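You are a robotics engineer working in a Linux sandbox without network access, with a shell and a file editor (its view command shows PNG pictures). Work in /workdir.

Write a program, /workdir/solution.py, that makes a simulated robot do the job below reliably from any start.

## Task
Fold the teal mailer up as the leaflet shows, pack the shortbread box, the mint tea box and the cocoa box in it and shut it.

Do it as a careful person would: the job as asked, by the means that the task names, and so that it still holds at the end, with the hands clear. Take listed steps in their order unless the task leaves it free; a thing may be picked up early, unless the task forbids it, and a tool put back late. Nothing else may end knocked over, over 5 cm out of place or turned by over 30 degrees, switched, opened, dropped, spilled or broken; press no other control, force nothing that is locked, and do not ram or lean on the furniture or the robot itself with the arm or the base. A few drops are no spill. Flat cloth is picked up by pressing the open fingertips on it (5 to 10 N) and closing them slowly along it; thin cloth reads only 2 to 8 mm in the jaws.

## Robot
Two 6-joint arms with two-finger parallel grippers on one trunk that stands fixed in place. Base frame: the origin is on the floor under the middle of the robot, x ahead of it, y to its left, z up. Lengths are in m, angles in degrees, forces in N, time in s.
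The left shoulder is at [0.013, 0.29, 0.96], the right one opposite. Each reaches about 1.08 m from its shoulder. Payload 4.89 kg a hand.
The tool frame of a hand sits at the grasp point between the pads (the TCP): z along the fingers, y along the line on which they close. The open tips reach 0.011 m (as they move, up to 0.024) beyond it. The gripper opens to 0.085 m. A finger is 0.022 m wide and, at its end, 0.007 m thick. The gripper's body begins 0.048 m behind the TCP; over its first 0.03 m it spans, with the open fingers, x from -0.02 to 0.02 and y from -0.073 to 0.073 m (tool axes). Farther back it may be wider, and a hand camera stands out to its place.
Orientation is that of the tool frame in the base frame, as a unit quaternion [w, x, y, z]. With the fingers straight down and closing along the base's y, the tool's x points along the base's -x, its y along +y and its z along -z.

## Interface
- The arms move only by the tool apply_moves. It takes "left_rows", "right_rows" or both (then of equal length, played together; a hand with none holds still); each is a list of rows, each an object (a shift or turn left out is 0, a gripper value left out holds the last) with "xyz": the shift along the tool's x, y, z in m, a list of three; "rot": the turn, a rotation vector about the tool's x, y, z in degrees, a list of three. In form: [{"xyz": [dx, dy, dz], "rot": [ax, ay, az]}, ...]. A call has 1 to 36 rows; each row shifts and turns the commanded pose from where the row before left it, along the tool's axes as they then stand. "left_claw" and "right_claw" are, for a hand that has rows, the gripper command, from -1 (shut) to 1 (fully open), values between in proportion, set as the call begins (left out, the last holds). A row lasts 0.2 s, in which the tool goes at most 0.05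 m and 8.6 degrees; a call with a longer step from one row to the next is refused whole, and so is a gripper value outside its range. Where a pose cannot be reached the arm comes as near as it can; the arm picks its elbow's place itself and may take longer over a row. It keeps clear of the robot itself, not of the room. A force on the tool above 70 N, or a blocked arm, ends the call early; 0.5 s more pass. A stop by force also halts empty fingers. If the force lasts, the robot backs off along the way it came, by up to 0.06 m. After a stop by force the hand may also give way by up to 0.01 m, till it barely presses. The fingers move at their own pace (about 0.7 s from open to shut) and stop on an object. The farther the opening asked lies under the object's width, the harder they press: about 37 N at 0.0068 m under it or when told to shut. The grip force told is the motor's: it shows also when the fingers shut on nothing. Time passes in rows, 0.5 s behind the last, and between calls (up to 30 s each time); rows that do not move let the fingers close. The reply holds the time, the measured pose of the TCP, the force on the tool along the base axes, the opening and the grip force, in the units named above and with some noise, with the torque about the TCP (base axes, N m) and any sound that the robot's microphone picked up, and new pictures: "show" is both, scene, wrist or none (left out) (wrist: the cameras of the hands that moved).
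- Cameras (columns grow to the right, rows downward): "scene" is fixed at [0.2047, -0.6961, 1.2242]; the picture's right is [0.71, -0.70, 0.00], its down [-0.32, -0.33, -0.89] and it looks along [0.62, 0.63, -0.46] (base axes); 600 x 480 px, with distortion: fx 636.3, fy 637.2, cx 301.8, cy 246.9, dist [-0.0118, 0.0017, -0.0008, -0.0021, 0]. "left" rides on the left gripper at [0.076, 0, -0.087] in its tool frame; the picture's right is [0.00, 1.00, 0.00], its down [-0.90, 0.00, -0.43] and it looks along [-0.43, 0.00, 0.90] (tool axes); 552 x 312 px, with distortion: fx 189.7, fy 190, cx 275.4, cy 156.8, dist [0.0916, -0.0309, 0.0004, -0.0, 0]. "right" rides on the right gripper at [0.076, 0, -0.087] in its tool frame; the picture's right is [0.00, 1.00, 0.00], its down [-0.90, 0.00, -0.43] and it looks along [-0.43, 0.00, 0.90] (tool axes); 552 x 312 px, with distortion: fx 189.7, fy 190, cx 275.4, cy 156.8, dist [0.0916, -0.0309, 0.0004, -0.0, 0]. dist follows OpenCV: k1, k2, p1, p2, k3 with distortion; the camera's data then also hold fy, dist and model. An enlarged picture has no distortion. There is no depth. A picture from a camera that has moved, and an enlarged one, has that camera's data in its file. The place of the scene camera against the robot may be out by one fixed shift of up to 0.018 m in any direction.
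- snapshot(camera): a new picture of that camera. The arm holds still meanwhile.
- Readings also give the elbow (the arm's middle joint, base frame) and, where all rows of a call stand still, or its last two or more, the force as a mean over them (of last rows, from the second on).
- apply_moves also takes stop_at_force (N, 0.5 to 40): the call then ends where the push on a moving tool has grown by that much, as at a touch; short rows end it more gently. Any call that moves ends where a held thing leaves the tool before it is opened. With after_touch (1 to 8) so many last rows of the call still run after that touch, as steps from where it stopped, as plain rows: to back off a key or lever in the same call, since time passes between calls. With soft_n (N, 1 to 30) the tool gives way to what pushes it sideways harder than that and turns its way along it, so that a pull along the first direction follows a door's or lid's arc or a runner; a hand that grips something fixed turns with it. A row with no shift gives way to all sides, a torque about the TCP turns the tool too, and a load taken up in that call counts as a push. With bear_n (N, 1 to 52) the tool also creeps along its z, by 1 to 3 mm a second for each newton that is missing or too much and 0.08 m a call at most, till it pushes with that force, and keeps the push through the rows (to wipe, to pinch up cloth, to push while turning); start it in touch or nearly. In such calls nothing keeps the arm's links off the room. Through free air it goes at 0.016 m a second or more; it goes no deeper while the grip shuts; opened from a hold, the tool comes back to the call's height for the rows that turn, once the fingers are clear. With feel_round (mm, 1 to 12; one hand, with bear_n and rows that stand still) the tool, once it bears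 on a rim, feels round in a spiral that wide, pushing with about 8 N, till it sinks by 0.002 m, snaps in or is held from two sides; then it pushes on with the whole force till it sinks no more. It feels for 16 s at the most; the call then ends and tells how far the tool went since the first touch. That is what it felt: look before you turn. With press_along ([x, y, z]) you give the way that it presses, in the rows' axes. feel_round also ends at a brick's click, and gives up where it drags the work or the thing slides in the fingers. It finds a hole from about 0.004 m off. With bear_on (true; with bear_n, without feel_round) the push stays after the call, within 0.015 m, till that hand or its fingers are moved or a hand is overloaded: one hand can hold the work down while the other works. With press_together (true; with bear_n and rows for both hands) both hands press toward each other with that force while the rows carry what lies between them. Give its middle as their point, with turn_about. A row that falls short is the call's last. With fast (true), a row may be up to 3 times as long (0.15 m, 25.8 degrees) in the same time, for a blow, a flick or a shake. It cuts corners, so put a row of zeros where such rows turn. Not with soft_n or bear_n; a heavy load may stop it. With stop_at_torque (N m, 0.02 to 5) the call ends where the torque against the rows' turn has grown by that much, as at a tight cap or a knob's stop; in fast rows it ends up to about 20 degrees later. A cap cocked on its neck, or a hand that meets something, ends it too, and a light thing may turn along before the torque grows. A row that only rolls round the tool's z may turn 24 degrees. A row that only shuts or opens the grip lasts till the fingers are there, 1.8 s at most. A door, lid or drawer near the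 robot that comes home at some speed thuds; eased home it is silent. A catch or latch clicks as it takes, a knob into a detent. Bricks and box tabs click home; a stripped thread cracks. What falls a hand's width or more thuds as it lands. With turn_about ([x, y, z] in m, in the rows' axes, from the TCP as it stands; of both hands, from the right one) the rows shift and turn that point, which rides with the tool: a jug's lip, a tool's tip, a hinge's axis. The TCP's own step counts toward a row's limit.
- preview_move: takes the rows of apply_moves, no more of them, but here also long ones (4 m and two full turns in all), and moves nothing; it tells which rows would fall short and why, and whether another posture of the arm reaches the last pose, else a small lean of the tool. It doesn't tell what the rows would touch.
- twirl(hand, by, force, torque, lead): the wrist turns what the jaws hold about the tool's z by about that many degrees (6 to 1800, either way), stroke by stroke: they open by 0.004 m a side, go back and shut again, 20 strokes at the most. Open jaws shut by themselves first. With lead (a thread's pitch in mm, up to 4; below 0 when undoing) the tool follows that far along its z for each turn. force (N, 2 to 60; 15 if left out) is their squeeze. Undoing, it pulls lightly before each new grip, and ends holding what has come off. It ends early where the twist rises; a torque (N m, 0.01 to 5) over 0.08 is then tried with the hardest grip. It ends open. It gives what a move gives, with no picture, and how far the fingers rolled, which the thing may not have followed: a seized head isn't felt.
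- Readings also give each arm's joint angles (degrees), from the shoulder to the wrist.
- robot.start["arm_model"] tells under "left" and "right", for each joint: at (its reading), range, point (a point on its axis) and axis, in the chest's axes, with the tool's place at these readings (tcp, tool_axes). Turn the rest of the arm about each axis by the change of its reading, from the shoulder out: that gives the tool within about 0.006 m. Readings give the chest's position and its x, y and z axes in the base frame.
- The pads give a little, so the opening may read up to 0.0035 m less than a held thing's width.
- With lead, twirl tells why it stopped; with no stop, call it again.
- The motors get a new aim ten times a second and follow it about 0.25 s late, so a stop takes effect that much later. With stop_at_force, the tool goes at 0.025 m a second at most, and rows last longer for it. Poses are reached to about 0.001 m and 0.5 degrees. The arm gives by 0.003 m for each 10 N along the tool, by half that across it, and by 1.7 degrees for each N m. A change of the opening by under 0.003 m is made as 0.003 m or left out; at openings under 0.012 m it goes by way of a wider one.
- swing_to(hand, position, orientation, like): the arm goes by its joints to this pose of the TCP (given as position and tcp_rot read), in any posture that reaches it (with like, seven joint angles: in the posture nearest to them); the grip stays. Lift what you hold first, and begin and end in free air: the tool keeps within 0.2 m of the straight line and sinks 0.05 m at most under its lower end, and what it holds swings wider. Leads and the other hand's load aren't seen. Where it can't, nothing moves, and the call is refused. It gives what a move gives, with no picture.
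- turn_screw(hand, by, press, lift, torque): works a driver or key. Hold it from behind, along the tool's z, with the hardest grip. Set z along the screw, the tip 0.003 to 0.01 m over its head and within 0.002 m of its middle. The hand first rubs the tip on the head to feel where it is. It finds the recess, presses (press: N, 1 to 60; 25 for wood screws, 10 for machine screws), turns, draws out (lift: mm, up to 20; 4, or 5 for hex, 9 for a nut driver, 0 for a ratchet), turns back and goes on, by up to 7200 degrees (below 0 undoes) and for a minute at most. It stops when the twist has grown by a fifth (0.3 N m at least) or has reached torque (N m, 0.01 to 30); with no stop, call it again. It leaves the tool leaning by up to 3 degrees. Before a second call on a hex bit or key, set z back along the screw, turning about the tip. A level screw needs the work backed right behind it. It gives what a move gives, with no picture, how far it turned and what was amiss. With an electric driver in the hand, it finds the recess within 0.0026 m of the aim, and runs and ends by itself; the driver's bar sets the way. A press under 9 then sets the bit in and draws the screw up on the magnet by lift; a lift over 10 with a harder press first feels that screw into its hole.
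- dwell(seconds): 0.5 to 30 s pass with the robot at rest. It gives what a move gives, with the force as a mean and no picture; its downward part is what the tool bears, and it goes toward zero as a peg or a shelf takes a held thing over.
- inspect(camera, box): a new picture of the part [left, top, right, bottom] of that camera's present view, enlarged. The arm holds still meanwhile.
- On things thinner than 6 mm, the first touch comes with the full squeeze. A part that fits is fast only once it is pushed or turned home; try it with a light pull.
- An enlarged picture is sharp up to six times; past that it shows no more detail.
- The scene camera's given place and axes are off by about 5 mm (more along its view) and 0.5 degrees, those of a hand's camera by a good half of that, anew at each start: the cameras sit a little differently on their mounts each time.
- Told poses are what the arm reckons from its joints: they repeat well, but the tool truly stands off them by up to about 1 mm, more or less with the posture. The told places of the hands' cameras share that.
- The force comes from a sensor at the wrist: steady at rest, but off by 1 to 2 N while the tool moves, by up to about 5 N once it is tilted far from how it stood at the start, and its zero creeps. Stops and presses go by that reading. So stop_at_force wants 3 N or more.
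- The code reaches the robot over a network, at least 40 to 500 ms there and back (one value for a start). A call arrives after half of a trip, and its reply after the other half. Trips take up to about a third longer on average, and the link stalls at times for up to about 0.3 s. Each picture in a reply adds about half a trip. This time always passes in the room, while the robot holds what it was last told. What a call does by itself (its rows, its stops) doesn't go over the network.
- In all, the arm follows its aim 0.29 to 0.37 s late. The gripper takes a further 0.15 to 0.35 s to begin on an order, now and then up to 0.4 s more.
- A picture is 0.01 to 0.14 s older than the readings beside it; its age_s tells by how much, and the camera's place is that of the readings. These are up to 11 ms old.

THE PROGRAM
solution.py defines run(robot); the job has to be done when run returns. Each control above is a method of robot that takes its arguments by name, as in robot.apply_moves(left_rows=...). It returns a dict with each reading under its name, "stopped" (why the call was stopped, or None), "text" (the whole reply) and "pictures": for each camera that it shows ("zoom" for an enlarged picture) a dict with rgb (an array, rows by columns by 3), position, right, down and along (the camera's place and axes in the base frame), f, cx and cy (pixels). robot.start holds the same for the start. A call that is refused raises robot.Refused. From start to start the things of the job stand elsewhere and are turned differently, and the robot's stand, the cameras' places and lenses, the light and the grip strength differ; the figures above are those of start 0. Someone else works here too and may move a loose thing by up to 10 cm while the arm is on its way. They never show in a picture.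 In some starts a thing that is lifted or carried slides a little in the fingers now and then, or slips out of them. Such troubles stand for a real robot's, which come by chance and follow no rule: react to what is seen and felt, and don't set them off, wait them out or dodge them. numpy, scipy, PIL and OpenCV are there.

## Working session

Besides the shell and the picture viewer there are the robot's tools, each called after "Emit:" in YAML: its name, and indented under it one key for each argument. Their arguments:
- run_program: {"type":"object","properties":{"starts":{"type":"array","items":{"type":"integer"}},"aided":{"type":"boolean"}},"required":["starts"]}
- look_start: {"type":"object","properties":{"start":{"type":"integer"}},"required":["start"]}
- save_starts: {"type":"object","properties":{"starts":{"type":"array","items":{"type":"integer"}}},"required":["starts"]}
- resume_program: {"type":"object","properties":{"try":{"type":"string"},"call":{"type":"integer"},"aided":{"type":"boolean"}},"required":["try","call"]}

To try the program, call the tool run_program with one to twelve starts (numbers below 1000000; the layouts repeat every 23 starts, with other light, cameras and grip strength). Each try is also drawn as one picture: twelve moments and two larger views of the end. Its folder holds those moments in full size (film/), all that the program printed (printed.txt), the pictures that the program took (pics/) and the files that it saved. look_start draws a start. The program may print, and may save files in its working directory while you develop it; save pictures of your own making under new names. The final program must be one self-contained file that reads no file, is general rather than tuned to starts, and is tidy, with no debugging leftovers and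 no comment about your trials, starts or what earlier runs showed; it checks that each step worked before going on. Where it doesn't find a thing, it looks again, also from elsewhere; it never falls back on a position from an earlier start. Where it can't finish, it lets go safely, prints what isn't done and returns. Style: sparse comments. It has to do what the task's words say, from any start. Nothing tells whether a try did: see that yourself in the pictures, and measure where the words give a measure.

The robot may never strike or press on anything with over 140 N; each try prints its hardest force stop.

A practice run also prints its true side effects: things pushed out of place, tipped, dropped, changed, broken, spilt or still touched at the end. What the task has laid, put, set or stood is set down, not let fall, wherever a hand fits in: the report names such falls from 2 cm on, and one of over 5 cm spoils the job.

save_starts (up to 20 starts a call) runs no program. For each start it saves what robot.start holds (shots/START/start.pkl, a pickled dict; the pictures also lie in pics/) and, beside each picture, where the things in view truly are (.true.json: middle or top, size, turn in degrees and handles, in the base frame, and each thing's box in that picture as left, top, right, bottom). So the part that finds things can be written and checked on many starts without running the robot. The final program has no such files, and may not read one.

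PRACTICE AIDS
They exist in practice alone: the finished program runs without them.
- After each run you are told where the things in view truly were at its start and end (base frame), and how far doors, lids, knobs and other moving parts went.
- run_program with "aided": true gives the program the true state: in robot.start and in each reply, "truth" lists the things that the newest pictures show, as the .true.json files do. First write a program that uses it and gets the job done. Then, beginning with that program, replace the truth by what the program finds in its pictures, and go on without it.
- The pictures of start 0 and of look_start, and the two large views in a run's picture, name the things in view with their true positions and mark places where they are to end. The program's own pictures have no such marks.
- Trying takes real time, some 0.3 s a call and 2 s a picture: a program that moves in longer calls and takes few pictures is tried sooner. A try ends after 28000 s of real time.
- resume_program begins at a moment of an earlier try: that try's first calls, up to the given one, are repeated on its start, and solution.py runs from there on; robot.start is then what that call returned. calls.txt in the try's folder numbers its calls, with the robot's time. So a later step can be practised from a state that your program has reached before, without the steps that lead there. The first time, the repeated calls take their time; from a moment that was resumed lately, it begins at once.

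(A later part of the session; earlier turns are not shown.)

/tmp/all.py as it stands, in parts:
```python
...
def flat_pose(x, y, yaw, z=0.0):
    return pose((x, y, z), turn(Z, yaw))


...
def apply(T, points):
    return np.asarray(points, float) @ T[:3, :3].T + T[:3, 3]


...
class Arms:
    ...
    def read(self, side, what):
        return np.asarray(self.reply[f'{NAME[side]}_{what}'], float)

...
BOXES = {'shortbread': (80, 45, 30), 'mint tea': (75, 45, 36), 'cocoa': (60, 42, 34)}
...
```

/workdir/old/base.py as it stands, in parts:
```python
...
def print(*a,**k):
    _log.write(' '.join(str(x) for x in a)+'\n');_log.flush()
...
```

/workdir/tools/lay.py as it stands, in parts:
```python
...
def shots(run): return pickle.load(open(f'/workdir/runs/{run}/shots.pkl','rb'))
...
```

```bash
cd /workdir; cat dev/dbg.py dev/t5.py dev/t6.py dev/cal.py; cat tools/plan.py tools/margins.py tools/ed.py tools/pics.py tools/lay.py tools/vis.py tools/cal.py
```

```text
import pickle
_log = open('log.txt', 'w')
TR = {}
def log(*a):
    _log.write(' '.join(str(x) for x in a) + '\n'); _log.flush()
def truth(reply):
    for t in reply.get('truth') or []: TR[t['name'].replace('teal mailer ', '')] = t
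def true_frame():
    m = TR['teal mailer']; return flat_pose(m['centre'][0] * 1000, m['centre'][1] * 1000, m['yaw'], 740)
SHORT = lambda n: ''.join(w[0] for w in n.split())
LOOK = True; HIDE = []
def note(self, tag):
    a = self.arms; sur = 'OPT' in globals()
    extra = [l for l in a.reply['text'].split('\n') if l and not l.startswith(('time_s', 'left_', 'right_', 'chest', 'left joints', 'right joints'))]
    if sur: truth(a.reply)
    elif LOOK:
        for t in TR.values(): t['old'] = 1
        truth(a.robot.snapshot(camera='scene'))
    D = np.linalg.inv(self.eyes.mailer.frame) @ true_frame() if 'teal mailer' in TR else np.eye(4)
    R = self.eyes.mailer.frame[:3, :3].T
    log(f"{a.reply['time_s']:6.1f} {tag:11s}", 'off', D[:2, 3].round(), round(yaw_of(D), 1), 'tilt', TR.get('teal mailer', {}).get('tilt'), '|', *[f"{SHORT(k)}={t['now']:.0f}" for k, t in sorted(TR.items()) if abs(t.get('now', 0)) > 1.5 and 'old' not in t and (LOOK or tag == 'TRUE') and not (HIDE and SHORT(k) in HIDE)],
        '| L', (R @ a.force(LEFT)).round(), round(a.width(LEFT)), 'R', (R @ a.force(RIGHT)).round(), round(a.width(RIGHT)), *extra, a.robot.touched() if sur else '')
Folder.note = note

def aided_drag(a, goal, side=RIGHT):
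    G = hand((0, 30, CARD), width=OPEN)
    for it in range(6):
        M = true_frame(); d = apart(M, goal); log('drag', M[:2, 3], yaw_of(M))
        if d[0] < 2.5 and d[1] < 1.5: break
        aim = blend(M, goal, 1.2)
        a.go({side: [shifted(M @ G, dz=30), shifted(M @ G, dz=2)]}, {side: OPEN})
        a.go({side: [shifted(M @ G, dz=-3)]}, step=2)
        a.go({side: [shifted(aim @ G, dz=-3)]}, step=20)
        a.go({side: [shifted(aim @ G, dz=30)]}, show='wrist'); truth(a.reply)

def relocate(self):
    a = self.arms
    truth(a.reply if 'OPT' in globals() else a.robot.snapshot(camera='scene'))
    self.frame = true_frame()
Folder.relocate = relocate


SHOTS = []
def keep(tag, reply):
    truth(reply)
    for name, p in reply['pictures'].items():
        SHOTS.append(dict(tag=tag, name=name, pic=p, reply={k: v for k, v in reply.items() if k not in ('pictures', 'arm_model')}, truth={k: dict(v) for k, v in TR.items()}))
    pickle.dump(SHOTS, open('shots.pkl', 'wb'))

def f1(x): return str(np.round(x, 2).tolist() if isinstance(x, (np.ndarray, float, np.floating)) else {k: round(float(v), 2) for k, v in x.items()} if isinstance(x, dict) else x)
LONG = {'front': 'front wall', 'back': 'back wall', 'lid': 'lid', 'flap': 'tuck flap', 'ear': 'ear', 'wing': 'lid wing', 'outer': 'outer wall', 'top': 'wall top', 'inner': 'inner wall'}
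def long_name(c): return LONG[c] if isinstance(c, str) else ' '.join([NAME[c[1]]] + [{-1: 'front', 1: 'back'}[e] for e in c[2:]] + [LONG[c[0]]])
def eyes_note(self, tag, *more):
    out = []
    if tag in BOXES:
        b = self.boxes[tag]; t = TR.get(tag + ' box'); out = [b.values, 'h', b.size[2], 'q', getattr(b, 'quality', None)]
        if t: out += ['err', np.r_[b.values[:2] - np.array(t['centre'][:2]) * 1e3, wrap(b.values[2] - t['yaw'], 180)].round(1)]
    if tag in ('survey', 'locate'):
        m = self.mailer; t = TR.get('teal mailer'); out = [m.values[:3].round(1)]
        if t: out += ['err', np.r_[m.values[:2] - np.array(t['centre'][:2]) * 1e3, wrap(m.values[2] - t['yaw'])].round(1)]
        out += [f"{SHORT(long_name(c))}={m.angle(c):.0f}" + (f"/{TR[long_name(c)]['now']:.0f}{'?' * ('old' in TR[long_name(c)])}" if long_name(c) in TR else '') for c in m.creases]
    log(f"{self.arms.reply['time_s']:6.1f} {tag:11s}", *map(f1, out), *map(f1, more))
Eyes.note = eyes_note
def eyes_look(self, paths):
    self.arms.go(paths, dict.fromkeys(paths, OPEN), rest=2); views = []
    for t in TR.values(): t['old'] = 1
    for side in paths:
        r = self.arms.robot.snapshot(camera=NAME[side]); truth(r); views.append(View(r['pictures'][NAME[side]], self.mounts[side]))
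        SHOTS.append(dict(name=NAME[side], pic=r['pictures'][NAME[side]], t=self.arms.reply['time_s'], mount=self.mounts[side], truth={k: dict(v) for k, v in TR.items()},
            mailer=self.mailer and (self.mailer.values.copy(), list(self.mailer.creases))))
    pickle.dump(SHOTS, open('shots.pkl', 'wb'))
    return views
Eyes.look = eyes_look
def eyes_peek(self, side):
    if 'STUB' in globals(): return
    r = self.arms.robot.snapshot(camera=NAME[side]); truth(r)
    SHOTS.append(dict(name=NAME[side], peek=1, T=self.arms.measured(side), w=self.arms.width(side), pic=r['pictures'][NAME[side]], t=self.arms.reply['time_s'], mount=self.mounts[side], truth={k: dict(v) for k, v in TR.items()}))
Eyes.peek = eyes_peek

STAGES = [[('back', 89), ('lid', -11)], [('front', 90)], [(('ear', RIGHT, d), 93) for d in NAME], [(('ear', LEFT, d), 93) for d in NAME], [],
    [('front', 90), ('back', 90), *[((c, s), 90) for c in ('outer', 'top', 'inner') for s in NAME], *[(('ear', s, d), 90) for s in NAME for d in NAME]], [('flap', 55), (('wing', RIGHT), 95)], [(('wing', LEFT), 95)]]
def resume(robot, stage):
    """Eyes as they would be after so many stages, from the truth and the calibration of the earlier try."""
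    if 'left_position' not in robot.start: robot.start = robot.dwell(seconds=0.5)
    a = Arms(robot); e = Eyes(a)
    for c in ('scene',): truth(robot.snapshot(camera=c))
    t = TR['teal mailer']; e.mailer = Mailer(t['centre'][0] * 1e3, t['centre'][1] * 1e3, t['yaw'])
    for c, v in sum(STAGES[:stage], []): e.mailer.expect(c, v)
    e.station = flat_pose(CAL['edge'] - TABLE_EDGE_Y, MIDDLE_Y, -90, TABLE_Z); a.y_range = (-780, 530)
    for s in NAME: e.mounts[s][:] = CAL[NAME[s]]
    for n, z in BOXES.items(): e.boxes[n] = Box(n, z, *CAL[n])
    x, y = GRID[..., 0], GRID[..., 1]; bl = (x > 1030) & (y > -260) & (y < 140) | (y < -680) | (y > 465) | (x > CAL['edge'] + 700); e.room_map = cv2.distanceTransform((~bl).astype(np.uint8), cv2.DIST_L2, 5) * CELL
    return a, e, Folder(a, e), Porter(a, e)
LOOK = False; LOST = []
def run(robot):
    a = Arms(robot); e = Eyes(a); truth(robot.start); f = Folder(a, e); p = Porter(a, e)
    def see(*exp):
        if exp and LOST: raise Failed('lost twice')
        for c, v in exp: e.mailer.expect(c, v)
        try: e.locate()
        except Failed: log('lost'); LOST.extend([1] * (e.mailer.angle('outer') < 1 and exp != () and exp[0][0] in ('back', 'front') and len(exp) < 3))
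        if 'STUB' in globals(): return
        truth(robot.snapshot(camera='scene')); SHOTS[-1]['truth'] = {k: dict(v) for k, v in TR.items()}
        t = TR['teal mailer']; e.mailer.values[:3] = t['centre'][0] * 1e3, t['centre'][1] * 1e3, t['yaw']
        for c in e.mailer.creases:
            if long_name(c) in TR and 'old' not in TR[long_name(c)]: e.mailer.expect(c, TR[long_name(c)]['now'])
        f.note('TRUE')
    try:
        e.survey(); p.slide_blank(); see()
        f.both([STANDBY], [STANDBY])
        f.back_wall(); see(('back', 78), ('lid', 0)); f.front_wall(); f.let_go(LEFT); see(('front', 78))
        for side in (RIGHT, LEFT):
            f.hold_floor(-side); f.ear(side, -1); f.ear(side, 1); f.go(side, [STANDBY]); f.let_go(-side); see((('ear', side, -1), 83), (('ear', side, 1), 83))
        for side in (LEFT, RIGHT):
            f.crease_top(side); f.both([STANDBY], [STANDBY]); see((('top', side), 41), (('outer', side), 3))
        f.hold_ears(RIGHT); f.lean_lid(LEFT); f.lift(LEFT, SIDE_X, 45, 70); f.roll_side(LEFT); f.let_go(RIGHT, 30)
        f.lift(RIGHT, SIDE_X, 45, 70); f.roll_side(RIGHT); f.let_go(LEFT, 30); f.seat(LEFT); f.let_go(RIGHT, 30); f.seat(RIGHT); f.let_go(LEFT); f.let_go(RIGHT)
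        see(('front', 90), ('back', 90), ('lid', -19), *[((c, s), 90) for c in ('outer', 'top', 'inner') for s in NAME], *[(('ear', s, d), 90) for s in NAME for d in NAME])
        f.push_back(RIGHT); see(); lean = -e.mailer.angle('lid')
        f.hold_tray(LEFT); f.tuck_flap(RIGHT, lean); f.wing(RIGHT, lean); f.let_go(LEFT); see(('flap', 55), (('wing', RIGHT), 95)); lean = -e.mailer.angle('lid')
        f.hold_tray(RIGHT); f.wing(LEFT, lean); f.let_go(RIGHT); see((('wing', LEFT), 95))
        for name, slot in (('shortbread', 1), ('mint tea', -1), ('cocoa', 0)):
            p.pack(name, slot); see()
            if 'STUB' not in globals(): t = TR[name + ' box']; log('PACKED', name, apply(np.linalg.inv(true_frame()), np.array(t['centre']) * 1e3).round(1), wrap(t['yaw'] - TR['teal mailer']['yaw'] - 90, 180))
        f.hold_rim(LEFT); f.shut(RIGHT, -e.mailer.angle('lid')); f.let_go(RIGHT); f.let_go(LEFT); see(('lid', 90), ('flap', 90))
    except Failed as x: log('FAILED', x, a.reply['text'][-300:])
LOOK = True; HIDE = 'lbe lfe rbe rfe low row liw riw lwt rwt fw'.split()
def run(robot):
    a, e, f, p = resume(robot, 6)
    def see(*exp):
        for c, v in exp: e.mailer.expect(c, v)
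        try: e.locate()
        except Failed: log('lost')
        truth(robot.snapshot(camera='scene')); SHOTS[-1]['truth'] = {k: dict(v) for k, v in TR.items()}
        t = TR['teal mailer']; e.mailer.values[:3] = t['centre'][0] * 1e3, t['centre'][1] * 1e3, t['yaw']
        for c in e.mailer.creases:
            if long_name(c) in TR and 'old' not in TR[long_name(c)]: e.mailer.expect(c, TR[long_name(c)]['now'])
        f.note('TRUE')
    try:
        def rolled(s): return *[((c, s), 90) for c in ('outer', 'top', 'inner')], *[(('ear', s, d), 90) for d in NAME]
        f.push_back(RIGHT); see(); lean = lambda: 90 - e.mailer.angle('lid') - e.mailer.angle('back')
        f.hold_tray(LEFT); f.tuck_flap(RIGHT, lean()); f.let_go(LEFT); see(('flap', 55), ('lid', -19))
        for side in NAME: f.hold_tray(-side); f.wing(side, lean()); f.let_go(-side); see((('wing', side), 95))
        for name, slot in (('shortbread', 1), ('mint tea', -1), ('cocoa', 0)):
            p.pack(name, slot); see()
            t = TR[name + ' box']; log('PACKED', name, apply(np.linalg.inv(true_frame()), np.array(t['centre']) * 1e3).round(1), wrap(t['yaw'] - TR['teal mailer']['yaw'] - 90, 180))
        f.hold_rim(LEFT); f.shut(RIGHT, lean()); f.let_go(RIGHT); f.let_go(LEFT); see(('lid', 90), ('flap', 90))
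    except Failed as x: log('FAILED', x, a.reply['text'][-300:])
CAL = {'right': [1.73, 0.65, -4.78, -0.04, 0.2, -0.0], 'left': [0.7, 2.37, -2.43, -0.08, -0.13, -0.24], 'edge': 569.45, 'shortbread': [889.0, -579.0, -171.0], 'mint tea': [883.0, 379.0, 144.0], 'cocoa': [803.0, -459.0, -167.0]}
"""dry run of a whole program on saved layouts with a kinematic stub and perfect eyes: python3 tools/plan.py files... [starts=..]"""
import sys,os;sys.path[:0]=['/workdir/tools'];import lay,time,traceback
os.chdir('/tmp');o=dict(a.split('=') for a in sys.argv[1:] if '=' in a);STUB=1
open('/tmp/all.py','w').write(''.join(open(f'/workdir/dev/{f}.py').read() for f in sys.argv[1:] if '=' not in f));exec(compile(open('/tmp/all.py').read(),'/tmp/all.py','exec'))
np.set_printoptions(precision=0,suppress=True,linewidth=200)
class Stub:
    Refused=KeyError
    def __init__(s): s.T={1:hand((550,-300,1000),camera=180),-1:hand((550,100,1000),camera=180)};s.t=0;s.w={1:85,-1:85};s.start=s.reply();s.gap=999;s.ymax=0
    def reply(s):
        r={'stopped':None,'text':'','time_s':s.t}
        for k,n in NAME.items(): r.update({n+'_position':s.T[k][:3,3]/1e3,n+'_tcp_rot':np.roll(Rotation.from_matrix(s.T[k][:3,:3]).as_quat(),1),n+'_ft_force':np.zeros(3),n+'_grip_width':(s.w[k]+2.3)/1e3,n+'_grasp_force':20})
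        return r
    def dwell(s,seconds): s.t+=seconds;return s.reply()
    def apply_moves(s,**k):
        s.t+=.9
        for i in range(len(k.get('left_rows') or k['right_rows'])):
            s.t+=.2
            for h,n in NAME.items():
                if n+'_claw' in k: s.w[h]=(k[n+'_claw']+1)*42.5
                if n+'_rows' in k: r=k[n+'_rows'][i];s.T[h]=s.T[h]@pose(np.array(r['xyz'])*1e3,turn(r['rot'],1))
            s.gap=min(s.gap,arm_gap(s.T[1],s.T[-1]));s.ymax=max(s.ymax,solve_arm(-1,s.T[-1])[1][:,1].max())
        return s.reply()
def survey(e):
    global E;E=e
    T=lay.truths(st);m=T['teal mailer'];e.mailer=Mailer(m['centre'][0]*1e3,m['centre'][1]*1e3,m['yaw']);edge=620 if st in(3,8,10) else 570
    e.station=flat_pose(edge-TABLE_EDGE_Y,MIDDLE_Y,-90,TABLE_Z);e.arms.y_range=(-780,530)
    for n,z in BOXES.items(): t=T[n+' box'];e.boxes[n]=Box(n,z,t['centre'][0]*1e3,t['centre'][1]*1e3,t['yaw'])
    x,y=GRID[...,0],GRID[...,1];bl=(x>1030)&(y>-260)&(y<140)|(y<-680)|(y>465)|(x>edge+700);e.room_map=cv2.distanceTransform((~bl).astype(np.uint8),cv2.DIST_L2,5)*CELL
Eyes.survey=survey;Eyes.look=lambda e,paths,**k:e.arms.go(paths);Eyes.locate=lambda e,*a,**k:e.arms.go({s:[e.station@mirrored(WATCH[0],s)] for s in NAME})
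Eyes.note=lambda e,tag,*m:L.append(f'cage{m[0]:.0f}/{m[1]}') if tag=='cage' else L.append(tag[0]) if tag in BOXES else None
Folder.note=lambda *a:None
def log(*a): L.append(' '.join(map(str,a)))
find_box=lambda n,v,near:Box(n,E.boxes[n].size,*E.boxes[n].values)
for st in eval(o.get('starts','range(20)')):
    L=[];r=Stub();t=time.time();run(r)
    print(st,*L,'gap %.0f y %.0f robot %.0f t %.1f'%(r.gap,r.ymax,r.t,time.time()-t))
"""arm-to-table margin of each folding step"""
import sys,os;sys.argv=['x','core','shape','see','eyes','port','fold','shut','dbg','starts=[]']
exec(open('/workdir/tools/plan.py').read())
def table_gap(side,T,edge):
    P=np.vstack([solve_arm(side,T)[1],T[:3,3]-60*T[:3,2]]);out=[]
    for i in range(4):
        Q=np.linspace(P[i],P[i+1],12);dx=np.maximum(edge-Q[:,0],0);dz=np.maximum(Q[:,2]-740,0)+np.maximum(705-Q[:,2],0);out.append(np.hypot(dx,dz).min())
    return out
for edge in(570,620):
  for back in (-8,0,45):
    st=3 if edge==620 else 0;r=Stub();a=Arms(r);e=Eyes(a);e.survey();f=Folder(a,e);f.both([STANDBY],[STANDBY]) if 0 else None
    e.mailer=Mailer(edge+34+back,-40,-90);f.both([STANDBY],[STANDBY]);G=[];plan=a.plan
    def spy(paths,step,rest):
        tr=plan(paths,step,rest)
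        for s,P in tr.items(): G.extend(table_gap(s,T,edge) for T in P if solve_arm(s,T))
        return tr
    a.plan=spy;print('edge',edge,'back',back)
    for c in (['straighten(1,1)','straighten(1,-1)','straighten(-1,1)'] if back==0 else [])+['tuck_flap(1,11)','wing(1,11)','shut(1,15)']:
        G.clear();r.gap=999;r.ymax=0
        try: eval('f.'+c);f.both([STANDBY],[STANDBY])
        except Failed as x: print(x)
        print('  %-16s'%c,np.min(G,0),'arms %.0f'%r.gap)
def sub(f,*pairs):
    f='/workdir/'+f;s=open(f).read()
    for a,b in pairs:
        assert a in s,(f,a); s=s.replace(a,b)
    open(f,'w').write(s)
import sys,glob,cv2;sys.path[:0]=['/workdir/tools'];import lay
r=sys.argv[1];F=sorted(glob.glob(f'/workdir/runs/{r}*/pics/*_{sys.argv[2]}.png'));F=[F[i] for i in eval(sys.argv[3])]
c=eval(sys.argv[4]) if len(sys.argv)>4 else None
I=[cv2.imread(f)[...,::-1] for f in F]
if c: I=[cv2.resize(i[c[1]:c[3],c[0]:c[2]],None,fx=c[4],fy=c[4],interpolation=cv2.INTER_CUBIC) for i in I]
lay.sheet(I,int(sys.argv[5]) if len(sys.argv)>5 else 3)
import json,glob,numpy as np,pickle
def truths(s):
    T={}
    for f in glob.glob(f'/workdir/shots/{s}/pics/*.true.json'):
        d=json.load(open(f))
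        for t in (d if isinstance(d,list) else d.get('things',d)): T[t['name']]=t
    return T
def start(s): return pickle.load(open(f'/workdir/shots/{s}/start.pkl','rb'))
def shots(run): return pickle.load(open(f'/workdir/runs/{run}/shots.pkl','rb'))
def sheet(I,n=3,path='/workdir/v/m.png'):
    import cv2
    I=list(I);I+=[I[0]*0]*(-len(I)%n)
    cv2.imwrite(path,np.vstack([np.hstack(I[i:i+n]) for i in range(0,len(I),n)])[...,::-1])
import sys,time;sys.path[:0]=['/workdir/tools']
import lay
for f in('core','shape','see'): exec(compile(open(f'/workdir/dev/{f}.py').read(),f,'exec'))
np.set_printoptions(precision=1,suppress=True,linewidth=200)
def true_pose(T):
    m=T['teal mailer'];M=Mailer(m['centre'][0]*1e3,m['centre'][1]*1e3,m['yaw'])
    return M.values
def draw(view,shapes,k=1):
    im=cv2.resize(np.ascontiguousarray(view.lens['rgb']),None,fx=k,fy=k,interpolation=cv2.INTER_CUBIC)
    for s in shapes:
        for f in s.faces(view.told[:3,3]):
            uv=view.project(f);uv=uv[np.isfinite(uv).all(1)]
            if len(uv)>2: cv2.polylines(im,[np.round(((np.clip(uv,-3e3,3e3)+.5)*k-.5)*16).astype(np.int32)],True,(255,0,255),1,cv2.LINE_AA,4)
    return im
import sys,re;sys.path[:0]=['/workdir/tools'];import lay,numpy as np
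r=sys.argv[1];t=float(sys.argv[2]);S=[s for s in lay.shots(r) if s['t']<=t];C={s['name']:np.round(s['mount'],2).tolist() for s in S}
C['edge']=float(re.search(r'survey.*, ([\d.]+)\]$',open(f'/workdir/runs/{r}/log.txt').read(),re.M).group(1))
for n in('shortbread','mint tea','cocoa'): b=S[-1]['truth'][n+' box'];C[n]=[b['centre'][0]*1e3,b['centre'][1]*1e3,b['yaw']]
open('/workdir/dev/cal.py','w').write(f'CAL = {C}\n');print(C)
print([l.strip() for l in open(f'/workdir/runs/{r}/calls.txt') if abs(float(l.split()[1])-t)<2])
```

```bash
cd /workdir; ls runs/039_start5 runs/039_start5/film runs/039_start5/pics | head -100; cut -c1-260 runs/039_start5/log.txt; tail -30 runs/039_start5/printed.txt | cut -c1-300
```

```text
runs/039_start5:
calls.txt
film
film.png
log.txt
pics
printed.txt
shots.pkl
solution.py

runs/039_start5/film:
00_110s.png
01_184s.png
02_267s.png
03_421s.png
04_537s.png
05_579s.png
06_639s.png
07_704s.png
08_793s.png
09_811s.png
10_823s.png
11_844s.png

runs/039_start5/pics:
316_scene.json
316_scene.png
317_scene.json
317_scene.png
322_right.json
322_right.png
323_left.json
323_left.png
324_scene.json
324_scene.png
325_scene.json
325_scene.png
331_scene.json
331_scene.png
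334_scene.json
334_scene.png
338_scene.json
338_scene.png
342_right.json
342_right.png
343_left.json
343_left.png
344_scene.json
344_scene.png
345_scene.json
345_scene.png
351_scene.json
351_scene.png
353_scene.json
353_scene.png
356_scene.json
356_scene.png
360_scene.json
360_scene.png
364_right.json
364_right.png
365_left.json
365_left.png
366_scene.json
366_scene.png
367_scene.json
367_scene.png
373_scene.json
373_scene.png
375_scene.json
375_scene.png
378_scene.json
378_scene.png
382_scene.json
382_scene.png
386_right.json
386_right.png
387_left.json
387_left.png
388_scene.json
388_scene.png
389_scene.json
389_scene.png
391_right.json
391_right.png
395_right.json
395_right.png
400_right.json
400_right.png
401_left.json
401_left.png
403_right.json
403_right.png
404_left.json
404_left.png
406_right.json
406_right.png
410_right.json
410_right.png
413_right.json
 522.1 locate      [650.9, -40.5, -89.1] err [0.9, 0.5, -0.1] bw=88 l=-8/-10 fw=89/90 rbe=90 rfe=90/90 lbe=90 lfe=90/90 row=89/90 low=90/90 rwt=90/95 lwt=90/95 riw=90/86 liw=90/85 0.96
 522.1 TRUE        off [0. 0.] -0.0 tilt 0 | l=-10 | L [0. 2. 0.] 85 R [-0.  0. -2.] 85 
 537.0 flap forked off [0. 0.] -0.0 tilt 0 | bw=90 l=-10 | L [-4. -6. 31.] 22 R [-1.  1. -2.] 18 
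 543.7 flap over   off [0. 0.] -0.0 tilt 0 | bw=88 l=-23 tf=92 | L [-3. -5. 30.] 22 R [-2. -0.  2.] 18 
 552.2 flap        off [0. 0.] -0.0 tilt 0 | bw=89 l=-12 | L [-3. -5. 30.] 22 R [-0.  1. -0.] 45 
 559.0 locate      [651.0, -41.1, -88.9] err [1.0, -0.1, 0.1] bw=89/89? l=-12/-12 fw=88/90 rbe=90 rfe=90/90? lbe=90 lfe=90/90? row=89/90 low=89/90 rwt=95/95 lwt=95/95 riw=86/86 liw=85/85 tf=48/47 0.94
 559.0 TRUE        off [0. 0.] -0.0 tilt 0 | l=-12 tf=47 | L [-0.  1.  0.] 85 R [ 0.  0. -1.] 85 
 576.3 wing 90     off [0. 0.] -0.0 tilt 0 | bw=91 l=-4 rlw=91 tf=47 | L [-2. -6. 30.] 22 R [ 1.  3. -4.] 49 
 578.6 wing in     off [0. 0.] -0.0 tilt 0 | bw=90 l=-11 rlw=142 tf=47 | L [-2. -6. 31.] 22 R [-1.  1. -3.] 48 
 586.2 wing over   off [0. 0.] -0.0 tilt 0 | bw=89 l=-12 rlw=162 tf=47 | L [-2. -6. 30.] 22 R [-1.  1. -2.] 15 
 595.3 wing        off [0. 0.] -0.0 tilt 0 | bw=89 l=-12 rlw=96 | L [-2. -3. 30.] 22 R [ 0.  0. -0.] 68 
 601.4 locate      [651.4, -41.1, -89.1] err [1.4, -0.1, -0.1] bw=89/89? l=-12/-12 fw=88/90 rbe=90 rfe=90/90? lbe=90 lfe=90/90? row=89/90 low=89/90 rwt=95/95 lwt=95/95 riw=86/86 liw=85/85 tf=48/47 rlw=95/96 0.92
 601.4 TRUE        off [0. 0.] -0.0 tilt 0 | l=-12 rlw=96 tf=47 | L [0. 1. 1.] 85 R [ 0.  0. -2.] 85 
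 620.0 wing 90     off [0. 0.] -0.0 tilt 0 | bw=91 llw=89 l=-4 rlw=96 | L [-4.  4. -2.] 48 R [ 2. -5. 30.] 21 
 622.3 wing in     off [0. 0.] -0.0 tilt 0 | bw=90 llw=142 l=-10 tf=47 | L [-2.  2. -1.] 48 R [ 2. -5. 30.] 21 
 629.9 wing over   off [0. 0.] -0.0 tilt 0 | bw=90 llw=164 l=-11 tf=47 | L [-1.  4.  0.] 14 R [ 2. -5. 30.] 21 
 638.9 wing        off [0. 0.] -0.0 tilt 0 | bw=90 llw=97 l=-11 rlw=96 | L [-0.  2.  1.] 69 R [ 2. -4. 30.] 21 
 645.0 locate      [651.5, -41.6, -89.0] err [1.5, -0.6, 0.0] bw=91/90? l=-13/-11 fw=88/90 rbe=90 rfe=90/90? lbe=90 lfe=90/90? row=89/90 low=89/90 rwt=95/95 lwt=95/95 riw=86/85 liw=85/85 tf=49/47 rlw=95/96 llw=96/97 0.88
 645.0 TRUE        off [0. 0.] -0.0 tilt 0 | llw=97 l=-11 rlw=96 tf=47 | L [0. 0. 0.] 85 R [-0. -0. -1.] 85 
 650.2 shortbread  [888.73, -579.12, -170.38] h 30.0 q 0.93 err [-0.3, -0.1, 0.6]
 656.8 gripped     44.7 5.9
 659.0 carried     42.1 0.0 [0.3, -0.1, 0.0] stopped in row 7 (right hand): the held thing left the tool; the commanded pose is now the measured one
 669.2 shortbread  [884.06, -571.52, 10.7] h 30.0 q 0.93 err [-1.9, 1.5, 1.7]
 672.7 shortbread  [885.43, -573.85, 9.58] h 30.0 q 0.97 err [-0.6, -0.8, 0.6]
 678.9 gripped     44.7 7.3
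 687.1 carried     44.7 8.1 [-0.6, -0.3, -0.7] None
 692.2 lowered     False [-0.2, 0.5, -0.7]
 694.2 set down    0.2 44.7 7.7
 702.9 locate      [651.5, -41.6, -88.8] err [1.5, -0.6, 0.2] bw=92/90? l=-14/-11 fw=89/90 rbe=90/90? rfe=90/90? lbe=90/90? lfe=90/90? row=88/90 low=89/90 rwt=95/95 lwt=95/95 riw=85/85 liw=85/85 tf=49/47 rlw=95/96 llw=97/97 0.84
 702.9 TRUE        off [0. 0.] -0.0 tilt 0 | llw=97 l=-11 rlw=96 tf=47 | L [-0.  1.  0.] 85 R [ 0.  0. -1.] 85 
PACKED shortbread [46.   1.2 18. ] 0.0
 707.7 mint tea    [883.12, 379.67, 143.82] h 36.0 q 1.0 err [0.1, 0.7, -0.2]
 713.7 gripped     44.7 6.0
 721.0 carried     44.7 5.6 [0.6, 0.1, 0.1] None
 726.1 lowered     False [1.0, -0.3, -0.7]
 728.0 set down    0.8 44.7 5.2
 736.5 locate      [651.7, -39.9, -89.0] err [1.7, 0.1, -0.0] bw=91/90? l=-14/-11 fw=88/90 rbe=90/90? rfe=90/90? lbe=90/90? lfe=90/90? row=89/90 low=89/90 rwt=95/95 lwt=95/95 riw=85/85 liw=85/85 tf=48/47 rlw=96/96 llw=97/97 0.88
 736.5 TRUE        off [ 0. -0.] -0.0 tilt 0 | llw=97 l=-11 rlw=96 tf=47 | L [-1.  2. -0.] 85 R [-0. -0. -1.] 85 
PACKED mint tea [-48.    1.8  21. ] 0.0
 742.3 cocoa       [802.89, -459.1, -167.06] h 34.0 q 1.0 err [-0.1, -0.1, -0.1]
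 748.9 gripped     59.5 6.0
 750.9 carried     57.2 0.0 [0.3, -0.7, -0.5] stopped in row 6 (right hand): the held thing left the tool; the commanded pose is now the measured one
 759.4 cocoa       [795.17, -449.04, 18.69] h 34.0 q 1.0 err [0.2, -1.0, -0.3]
 763.1 cocoa       [794.49, -448.55, 19.07] h 34.0 q 1.0 err [-0.5, -0.6, 0.1]
 769.1 gripped     59.5 5.2
 777.0 carried     59.5 5.3 [0.4, -0.8, -1.0] None
 780.8 lowered     True [0.3, -0.8, -1.0]
 782.6 set down    24.71 59.5 5.7
 791.4 locate      [652.9, -36.2, -87.6] err [1.9, -0.2, 0.4] bw=91/90? l=-14/-11 fw=88/90 rbe=90/90? rfe=90/90? lbe=90/90? lfe=90/90? row=89/90 low=89/90 rwt=95/95 lwt=95/95 riw=85/85 liw=85/85 tf=48/47 rlw=96/96 llw=97/97 0.89
 791.4 TRUE        off [0. 0.] 0.0 tilt 0 | llw=97 l=-11 rlw=96 tf=47 | L [0. 1. 0.] 85 R [ 0.  0. -1.] 85 
PACKED cocoa [ -0.3 -10.   38. ] 0.0
 804.7 lid 60      off [0. 0.] 0.0 tilt 0 | bw=91 llw=97 l=28 rlw=96 tf=47 | L [-3. -4. 26.] 21 R [-0.  2.  0.] 64 
 806.8 lid 42      off [0. 0.] 0.0 tilt 0 | bw=91 llw=97 l=46 rlw=96 tf=47 | L [-3. -5. 26.] 21 R [0. 2. 2.] 64 
 810.6 lid off     off [0. 0.] 0.0 tilt 0 | bw=91 llw=97 l=22 rlw=96 tf=47 | L [-3. -4. 26.] 21 R [-0.  1. -0.] 64 
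 816.9 wedged      off [0. 0.] 0.0 tilt 0 | llw=97 l=58 rlw=96 tf=104 | L [-2. -4. 26.] 21 R [ 1. -3.  2.] 65 
 819.0 entered     off [0. 0.] 0.0 tilt 0 | llw=97 l=63 rlw=96 tf=105 | L [-2. -4. 26.] 21 R [-0. -2.  4.] 66 
 822.5 down        off [0. 0.] 0.0 tilt 0 | bw=91 llw=97 l=88 rlw=96 tf=92 | L [-2. -4. 26.] 21 R [1. 3. 4.] 65 
 831.9 released    off [0. 0.] 0.0 tilt 0 | bw=91 llw=97 l=88 rlw=96 tf=92 | L [-2. -3. 26.] 21 R [ 1. -0. -0.] 64 
 842.6 locate      [652.8, -36.5, -87.8] err [1.8, -0.5, 0.2] bw=92/91 l=91/88 fw=88/89 rbe=90/90? rfe=90/90? lbe=90/90? lfe=90/90? row=90/90 low=90/90 rwt=95/95 lwt=95/94 riw=85/85 liw=85/85? tf=90/92 rlw=96/96 llw=97/97 0.95
 842.6 TRUE        off [0. 0.] 0.0 tilt 0 | bw=91 llw=97 l=88 rlw=96 tf=92 | L [-0.  1.  0.] 85 R [ 0.  1. -1.] 85 
```

View /workdir/v/m.png

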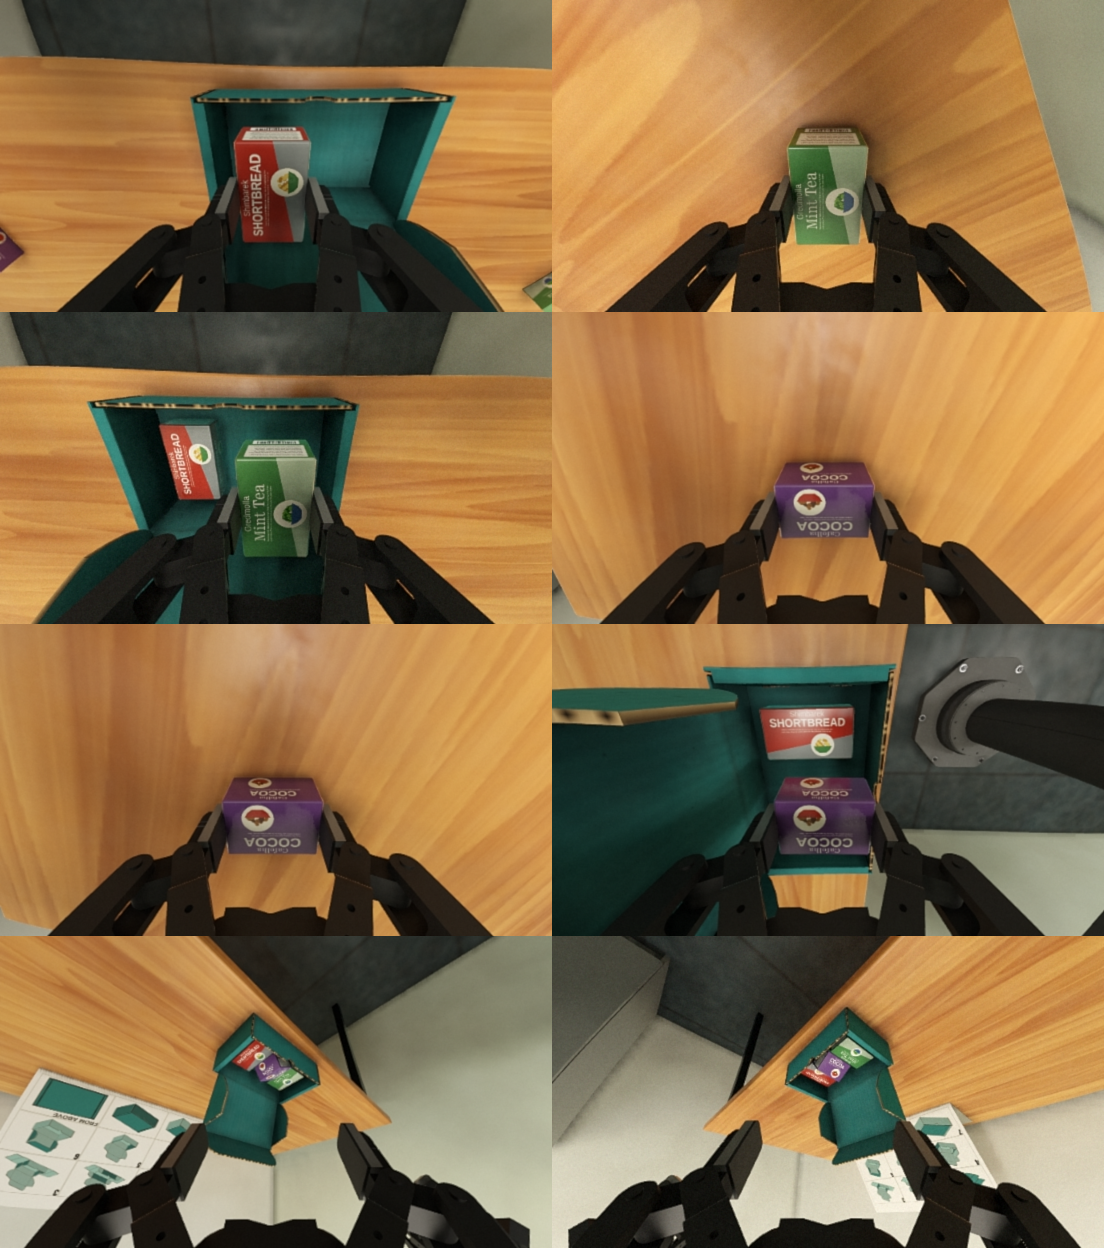

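```bash
cd /workdir; cat > /tmp/a.py <<'E'
exec(open('/workdir/tools/vis.py').read())
S=lay.shots('039_start5')
for s in S:
    if s.get('peek'):
        T=s['T'];m=s['truth']['teal mailer'];F=flat_pose(m['centre'][0]*1e3,m['centre'][1]*1e3,m['yaw'],740)
        print(round(s['t']),s['name'],'w',round(s['w'],1),'tool in tray',apply(np.linalg.inv(F),T[:3,3]), 'x axis',F[:3,:3].T@T[:3,0])
        for n in BOXES:
            b=s['truth'][n+' box'];c=np.array(b['centre'])*1e3
            if np.linalg.norm(c-T[:3,3])<130: print('   ',n,'in tool',apply(np.linalg.inv(T),c),'in tray',apply(np.linalg.inv(F),c),b['yaw'],b.get('tilt'),b.get('size'))
print(S[-1]['truth']['cocoa box'], S[-1]['truth']['teal mailer'])
E
python3 /tmp/a.py; grep -n "78[0-3]\." runs/039_start5/calls.txt | cut -c1-400
```

```text
657 right w 44.7 tool in tray [542.6 228.6  41.1] x axis [ 0.1 -1.   0. ]
    shortbread in tool [-1.1  0.3 26.1] in tray [542.1 229.6  15. ] -170.0 0 [0.08, 0.045, 0.03]
679 right w 44.7 tool in tray [536.6 225.7  40.9] x axis [ 0.2 -1.   0. ]
    shortbread in tool [-1.2  0.4 25.9] in tray [536.  226.7  15. ] -170.0 0 [0.08, 0.045, 0.03]
687 right w 44.7 tool in tray [ 35.  -3. 117.] x axis [ 0. -1.  0.]
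    shortbread in tool [-0.5 -0.1 26. ] in tray [35.  -2.6 91. ] -179.0 0 [0.08, 0.045, 0.03]
714 left w 44.7 tool in tray [-417.   240.2   41.7] x axis [-0.6 -0.8  0. ]
    mint tea in tool [-1.   0.5 23.7] in tray [-416.9  241.3   18. ] 144.0 0 [0.075, 0.045, 0.036]
721 left w 44.7 tool in tray [-35.5  -2.9 116. ] x axis [ 0. -1.  0.]
    shortbread in tool [ -4.  -81.3  98.2] in tray [46.   1.2 18. ] -179.0 0 [0.08, 0.045, 0.03]
    mint tea in tool [-1.5  0.6 24. ] in tray [-36.   -1.4  92. ] -179.0 0 [0.075, 0.045, 0.036]
749 right w 59.5 tool in tray [423.  145.8  39.2] x axis [-1.  -0.2 -0. ]
    cocoa in tool [ 1.4  0.1 22.2] in tray [421.6 145.7  17. ] -167.0 0 [0.06, 0.042, 0.034]
769 right w 59.5 tool in tray [410.8 137.3  37.2] x axis [-0.9 -0.3 -0. ]
    cocoa in tool [ 0.1  0.7 20.2] in tray [410.5 137.9  17. ] -161.0 0 [0.06, 0.042, 0.034]
777 right w 59.5 tool in tray [  5.7 -13.3 113.1] x axis [ 1. -0.  0.]
    shortbread in tool [ 41.  -14.5  95.1] in tray [47.   0.4 18. ] -178.0 0 [0.08, 0.045, 0.03]
    mint tea in tool [-53.  -13.9  92.1] in tray [-47.    1.6  21. ] -178.0 0 [0.075, 0.045, 0.036]
    cocoa in tool [-1.2 -0.1 20.1] in tray [  4.5 -13.2  93. ] 1.0 0 [0.06, 0.042, 0.034]
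{'name': 'cocoa box', 'centre': [0.641, -0.035, 0.77], 'size': [0.06, 0.042, 0.034], 'yaw': 2.0, 'tilt': 53, 'foot_top_z': [0.743, 0.797]} {'name': 'teal mailer', 'centre': [0.651, -0.036, 0.741], 'size': [0.186, 0.118, 0.003], 'yaw': -88.0, 'tilt': 0, 'foot_top_z': [0.74, 0.743], 'old': 1}
419:419 780.8 s apply_moves
420:420 782.6 s apply_moves
```

```bash
cd /workdir; ls runs | sort -V | tr '\n' ' '; echo; for d in runs/03[0-3]_* runs/029_*; do echo "== $d"; grep -hE "felt|slid |cage|FAILED" $d/log.txt | cut -c1-150 | head -14; done 2>/dev/null | head -120
```

```text
002_start4 003_start19 004_start19 005_start19 006_start19 007_start12 008_start12 009_start12 010_start12 011_start12 012_start12 013_start19 014_start19 015_start19 016_start19 017_start19 018_start19 019_start19 020_start19 021_start19 022_start19 023_start19 024_start19 025_start19 026_start19 027_start1 027_start3 027_start4 027_start8 027_start9 027_start13 027_start17 028_start0 028_start4 028_start13 029_start13 030_start0 030_start3 030_start5 030_start13 031_start3 031_start5 031_start9 031_start13 032_start5 033_start5 034_start5 035_start5 036_start5 037_start5 038_start5 039_start5 
== runs/030_start0
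  50.7 cage        25.75 25
  58.1 felt        {1: -0.6, -1: 0.0} [-0.2, -0.1, 1.5] [0.0, 0.1, 2.7]
  69.4 slid        [2.3, 0.2, 5.0] [0.0, -0.2, -1.0] None
  73.5 cage        5.75 5
  80.4 felt        {1: -0.3, -1: -1.5} [-1.0, -0.3, 3.7] [0.1, -0.1, -0.2]
  83.9 slid        [1.7, -1.2, 4.1] [-0.4, -0.2, -0.8] None
  88.0 cage        2.75 2
  94.8 felt        {1: -1.9, -1: 0.1} [-0.1, -0.1, 0.8] [-1.1, 0.1, 3.3]
  96.6 slid        [-0.4, -0.7, -0.2] [-0.5, 0.2, -0.5] None
== runs/030_start13
  70.5 cage        50.25 74
  77.1 felt        {1: 1.0, -1: -0.3} [-0.9, -0.6, 4.3] [-0.7, -0.3, 0.8]
 101.0 slid        [0.3, -0.7, 0.0] [-0.2, 0.4, -1.1] None
 105.8 cage        39.0 39
 113.0 felt        {1: 0.8, -1: -0.3} [-1.6, -0.3, 6.4] [-1.2, 0.0, 2.0]
 131.4 slid        [0.0, 0.1, 0.4] [-0.6, 1.0, -0.6] None
 136.0 cage        2.75 2
 142.6 felt        {1: 0.8, -1: -1.6} [-1.4, -0.7, 6.3] [-0.7, 0.5, -0.6]
 144.3 slid        [0.7, -0.6, 0.6] [-0.2, -0.2, -0.6] None
== runs/030_start3
  50.5 cage        12.75 12
  57.0 felt        {1: 0.1, -1: -0.1} [-1.9, -0.4, 5.4] [-0.6, -0.1, 2.3]
  63.6 slid        [0.5, -0.7, 0.3] [0.3, -0.1, -0.5] None
  67.7 cage        2.75 2
  74.0 felt        {1: 0.1, -1: -1.8} [0.5, -0.4, 2.4] [-0.2, -0.7, 0.3]
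  75.6 slid        [0.1, -0.1, 0.2] [-0.7, -0.3, 0.0] None
== runs/030_start5
  65.8 cage        45.5 45
  72.5 felt        {1: 0.0, -1: -0.1} [0.1, -0.2, 0.6] [-0.4, 0.3, 5.1]
  92.5 slid        [0.9, -0.5, 1.0] [1.0, 0.0, 0.1] None
  96.6 cage        20.75 20
 103.1 felt        {1: -0.3, -1: -0.8} [0.5, 0.2, 1.3] [0.8, -0.3, 1.0]
 111.9 slid        [1.5, -0.2, 0.0] [1.8, 0.2, 1.5] None
 116.0 cage        4.75 4
 122.3 felt        {1: -0.2, -1: -1.2} [0.5, 0.3, 1.7] [0.9, -0.4, 1.0]
 125.3 slid        [0.7, -0.2, -0.3] [0.2, -0.8, 2.2] None
 129.3 cage        2.75 2
 135.7 felt        {1: -0.1, -1: -0.8} [0.3, -0.1, 1.1] [1.5, 0.0, 0.5]
 137.6 slid        [0.1, -0.8, 1.2] [0.2, -0.4, 0.4] None
== runs/031_start13
  72.0 cage        50.25 74
  78.6 felt        {1: 1.0, -1: -0.2} [-1.8, -1.1, 6.2] [-1.5, 1.2, 3.6]
  89.4 slid        [0.1, -0.3, 0.2] [-2.5, 0.2, -0.5] stopped in row 23 (left hand): the force on the tool changed by as much as was asked; the comman
  93.4 cage        33.25 57
  99.8 felt        {1: 0.5, -1: -3.0} [-2.9, -0.7, 9.5] [0.0, 0.5, -1.5]
 102.6 slid        [-1.9, -0.8, 3.6] [-0.1, 0.2, -0.5] stopped in row 6 (left hand): the force on the tool changed by as much as was asked; the comman
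 106.6 cage        31.25 55
 113.2 felt        {1: 0.7, -1: -2.4} [-1.1, -0.2, 4.7] [-0.7, 0.4, -0.9]
 115.3 slid        [-2.6, 0.0, 4.3] [1.0, 1.3, 2.1] stopped in row 4 (left hand): the force on the tool changed by as much as was asked; the commanded
 119.4 cage        31.25 55
 126.5 felt        {1: 0.4, -1: -2.3} [-1.8, -0.3, 7.5] [-0.4, 0.8, -0.2]
 140.8 slid        [0.4, -0.3, -0.2] [-2.8, 2.3, 4.9] None
 145.6 cage        27.5 27
 152.2 felt        {1: 0.5, -1: -1.7} [-1.7, -0.8, 7.0] [-0.2, 0.4, -0.3]
== runs/031_start3
  50.2 cage        12.75 12
  56.9 felt        {1: -0.1, -1: -0.2} [-1.7, -0.8, 7.2] [-0.7, 0.2, 4.0]
  63.6 slid        [-0.2, -0.7, -0.1] [3.8, -1.7, 5.8] None
  67.6 cage        2.75 2
  74.0 felt        {1: 0.1, -1: -1.9} [-2.0, -0.9, 6.5] [-0.7, -0.4, 0.2]
  75.5 slid        [1.3, -0.4, 2.4] [-0.5, -0.3, 0.0] None
FAILED stopped in row 6 (right hand): the force on the tool passed its limit at 95 N (the readings are from after the stop); the commanded pose is now
== runs/031_start5
  64.9 cage        45.5 45
  71.6 felt        {1: -0.5, -1: -0.1} [-0.3, 0.2, 3.4] [-0.1, 1.0, 7.8]
  91.6 slid        [0.4, -1.3, 0.5] [3.0, -0.1, 4.0] None
  95.7 cage        2.75 2
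 102.0 felt        {1: -1.9, -1: -0.3} [0.6, 0.1, 0.6] [-0.8, 0.3, 8.2]
 103.5 slid        [0.6, -0.5, 0.5] [2.2, -1.8, 2.3] None
FAILED stopped in row 22 (right hand): the arm was blocked (forearm on something outside); the commanded pose is now the measured one ition: [-0.0004,
== runs/031_start9
  66.1 cage        49.25 73
  73.8 felt        {1: -2.0, -1: -0.7} [-0.5, 0.2, 0.1] [0.1, -0.2, 2.7]
  84.0 slid        [0.5, -0.3, 1.0] [-0.6, -0.5, -0.4] stopped in row 22 (right hand): the force on the tool changed by as much as was asked; the comm
  87.8 cage        31.25 55
  94.1 felt        {1: -2.7, -1: -0.5} [-0.3, 0.0, 0.2] [-1.7, 0.7, 5.1]
  96.2 slid        [-0.3, -0.6, 3.3] [-2.1, 0.6, 3.8] stopped in row 4 (right hand): the force on the tool changed by as much as was asked; the comman
 100.0 cage        30.25 55
 106.3 felt        {1: -2.0, -1: -0.5} [-0.5, 0.2, -0.3] [-0.4, 0.3, 3.9]
 108.1 slid        [0.1, -1.6, 3.2] [-1.6, -1.5, 3.4] stopped in row 3 (right hand): the force on the tool changed by as much as was asked; the comman
 111.9 cage        30.25 55
 117.9 felt        {1: 0.0, -1: -0.6} [-2.8, -0.1, 7.4] [-0.7, 0.2, 4.4]
 121.1 slid        [-0.8, -0.1, -0.3] [-0.2, 0.2, -0.2] stopped in row 6 (right hand): the force on the tool changed by as much as was asked; the comm
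 124.8 cage        27.25 52
 132.3 felt        {1: 0.2, -1: -0.7} [-2.7, 0.1, 7.1] [-1.0, 0.2, 5.3]
== runs/032_start5
== runs/033_start5
FAILED the right hand cannot reach [ 142. -599.  767.] 2, 113.2, 69.9, -62.1]
== runs/029_start13
FAILED stopped in row 2 (left hand): the arm was blocked; the commanded pose is now the measured one the tool's z of: [90.0, -250.0]
```

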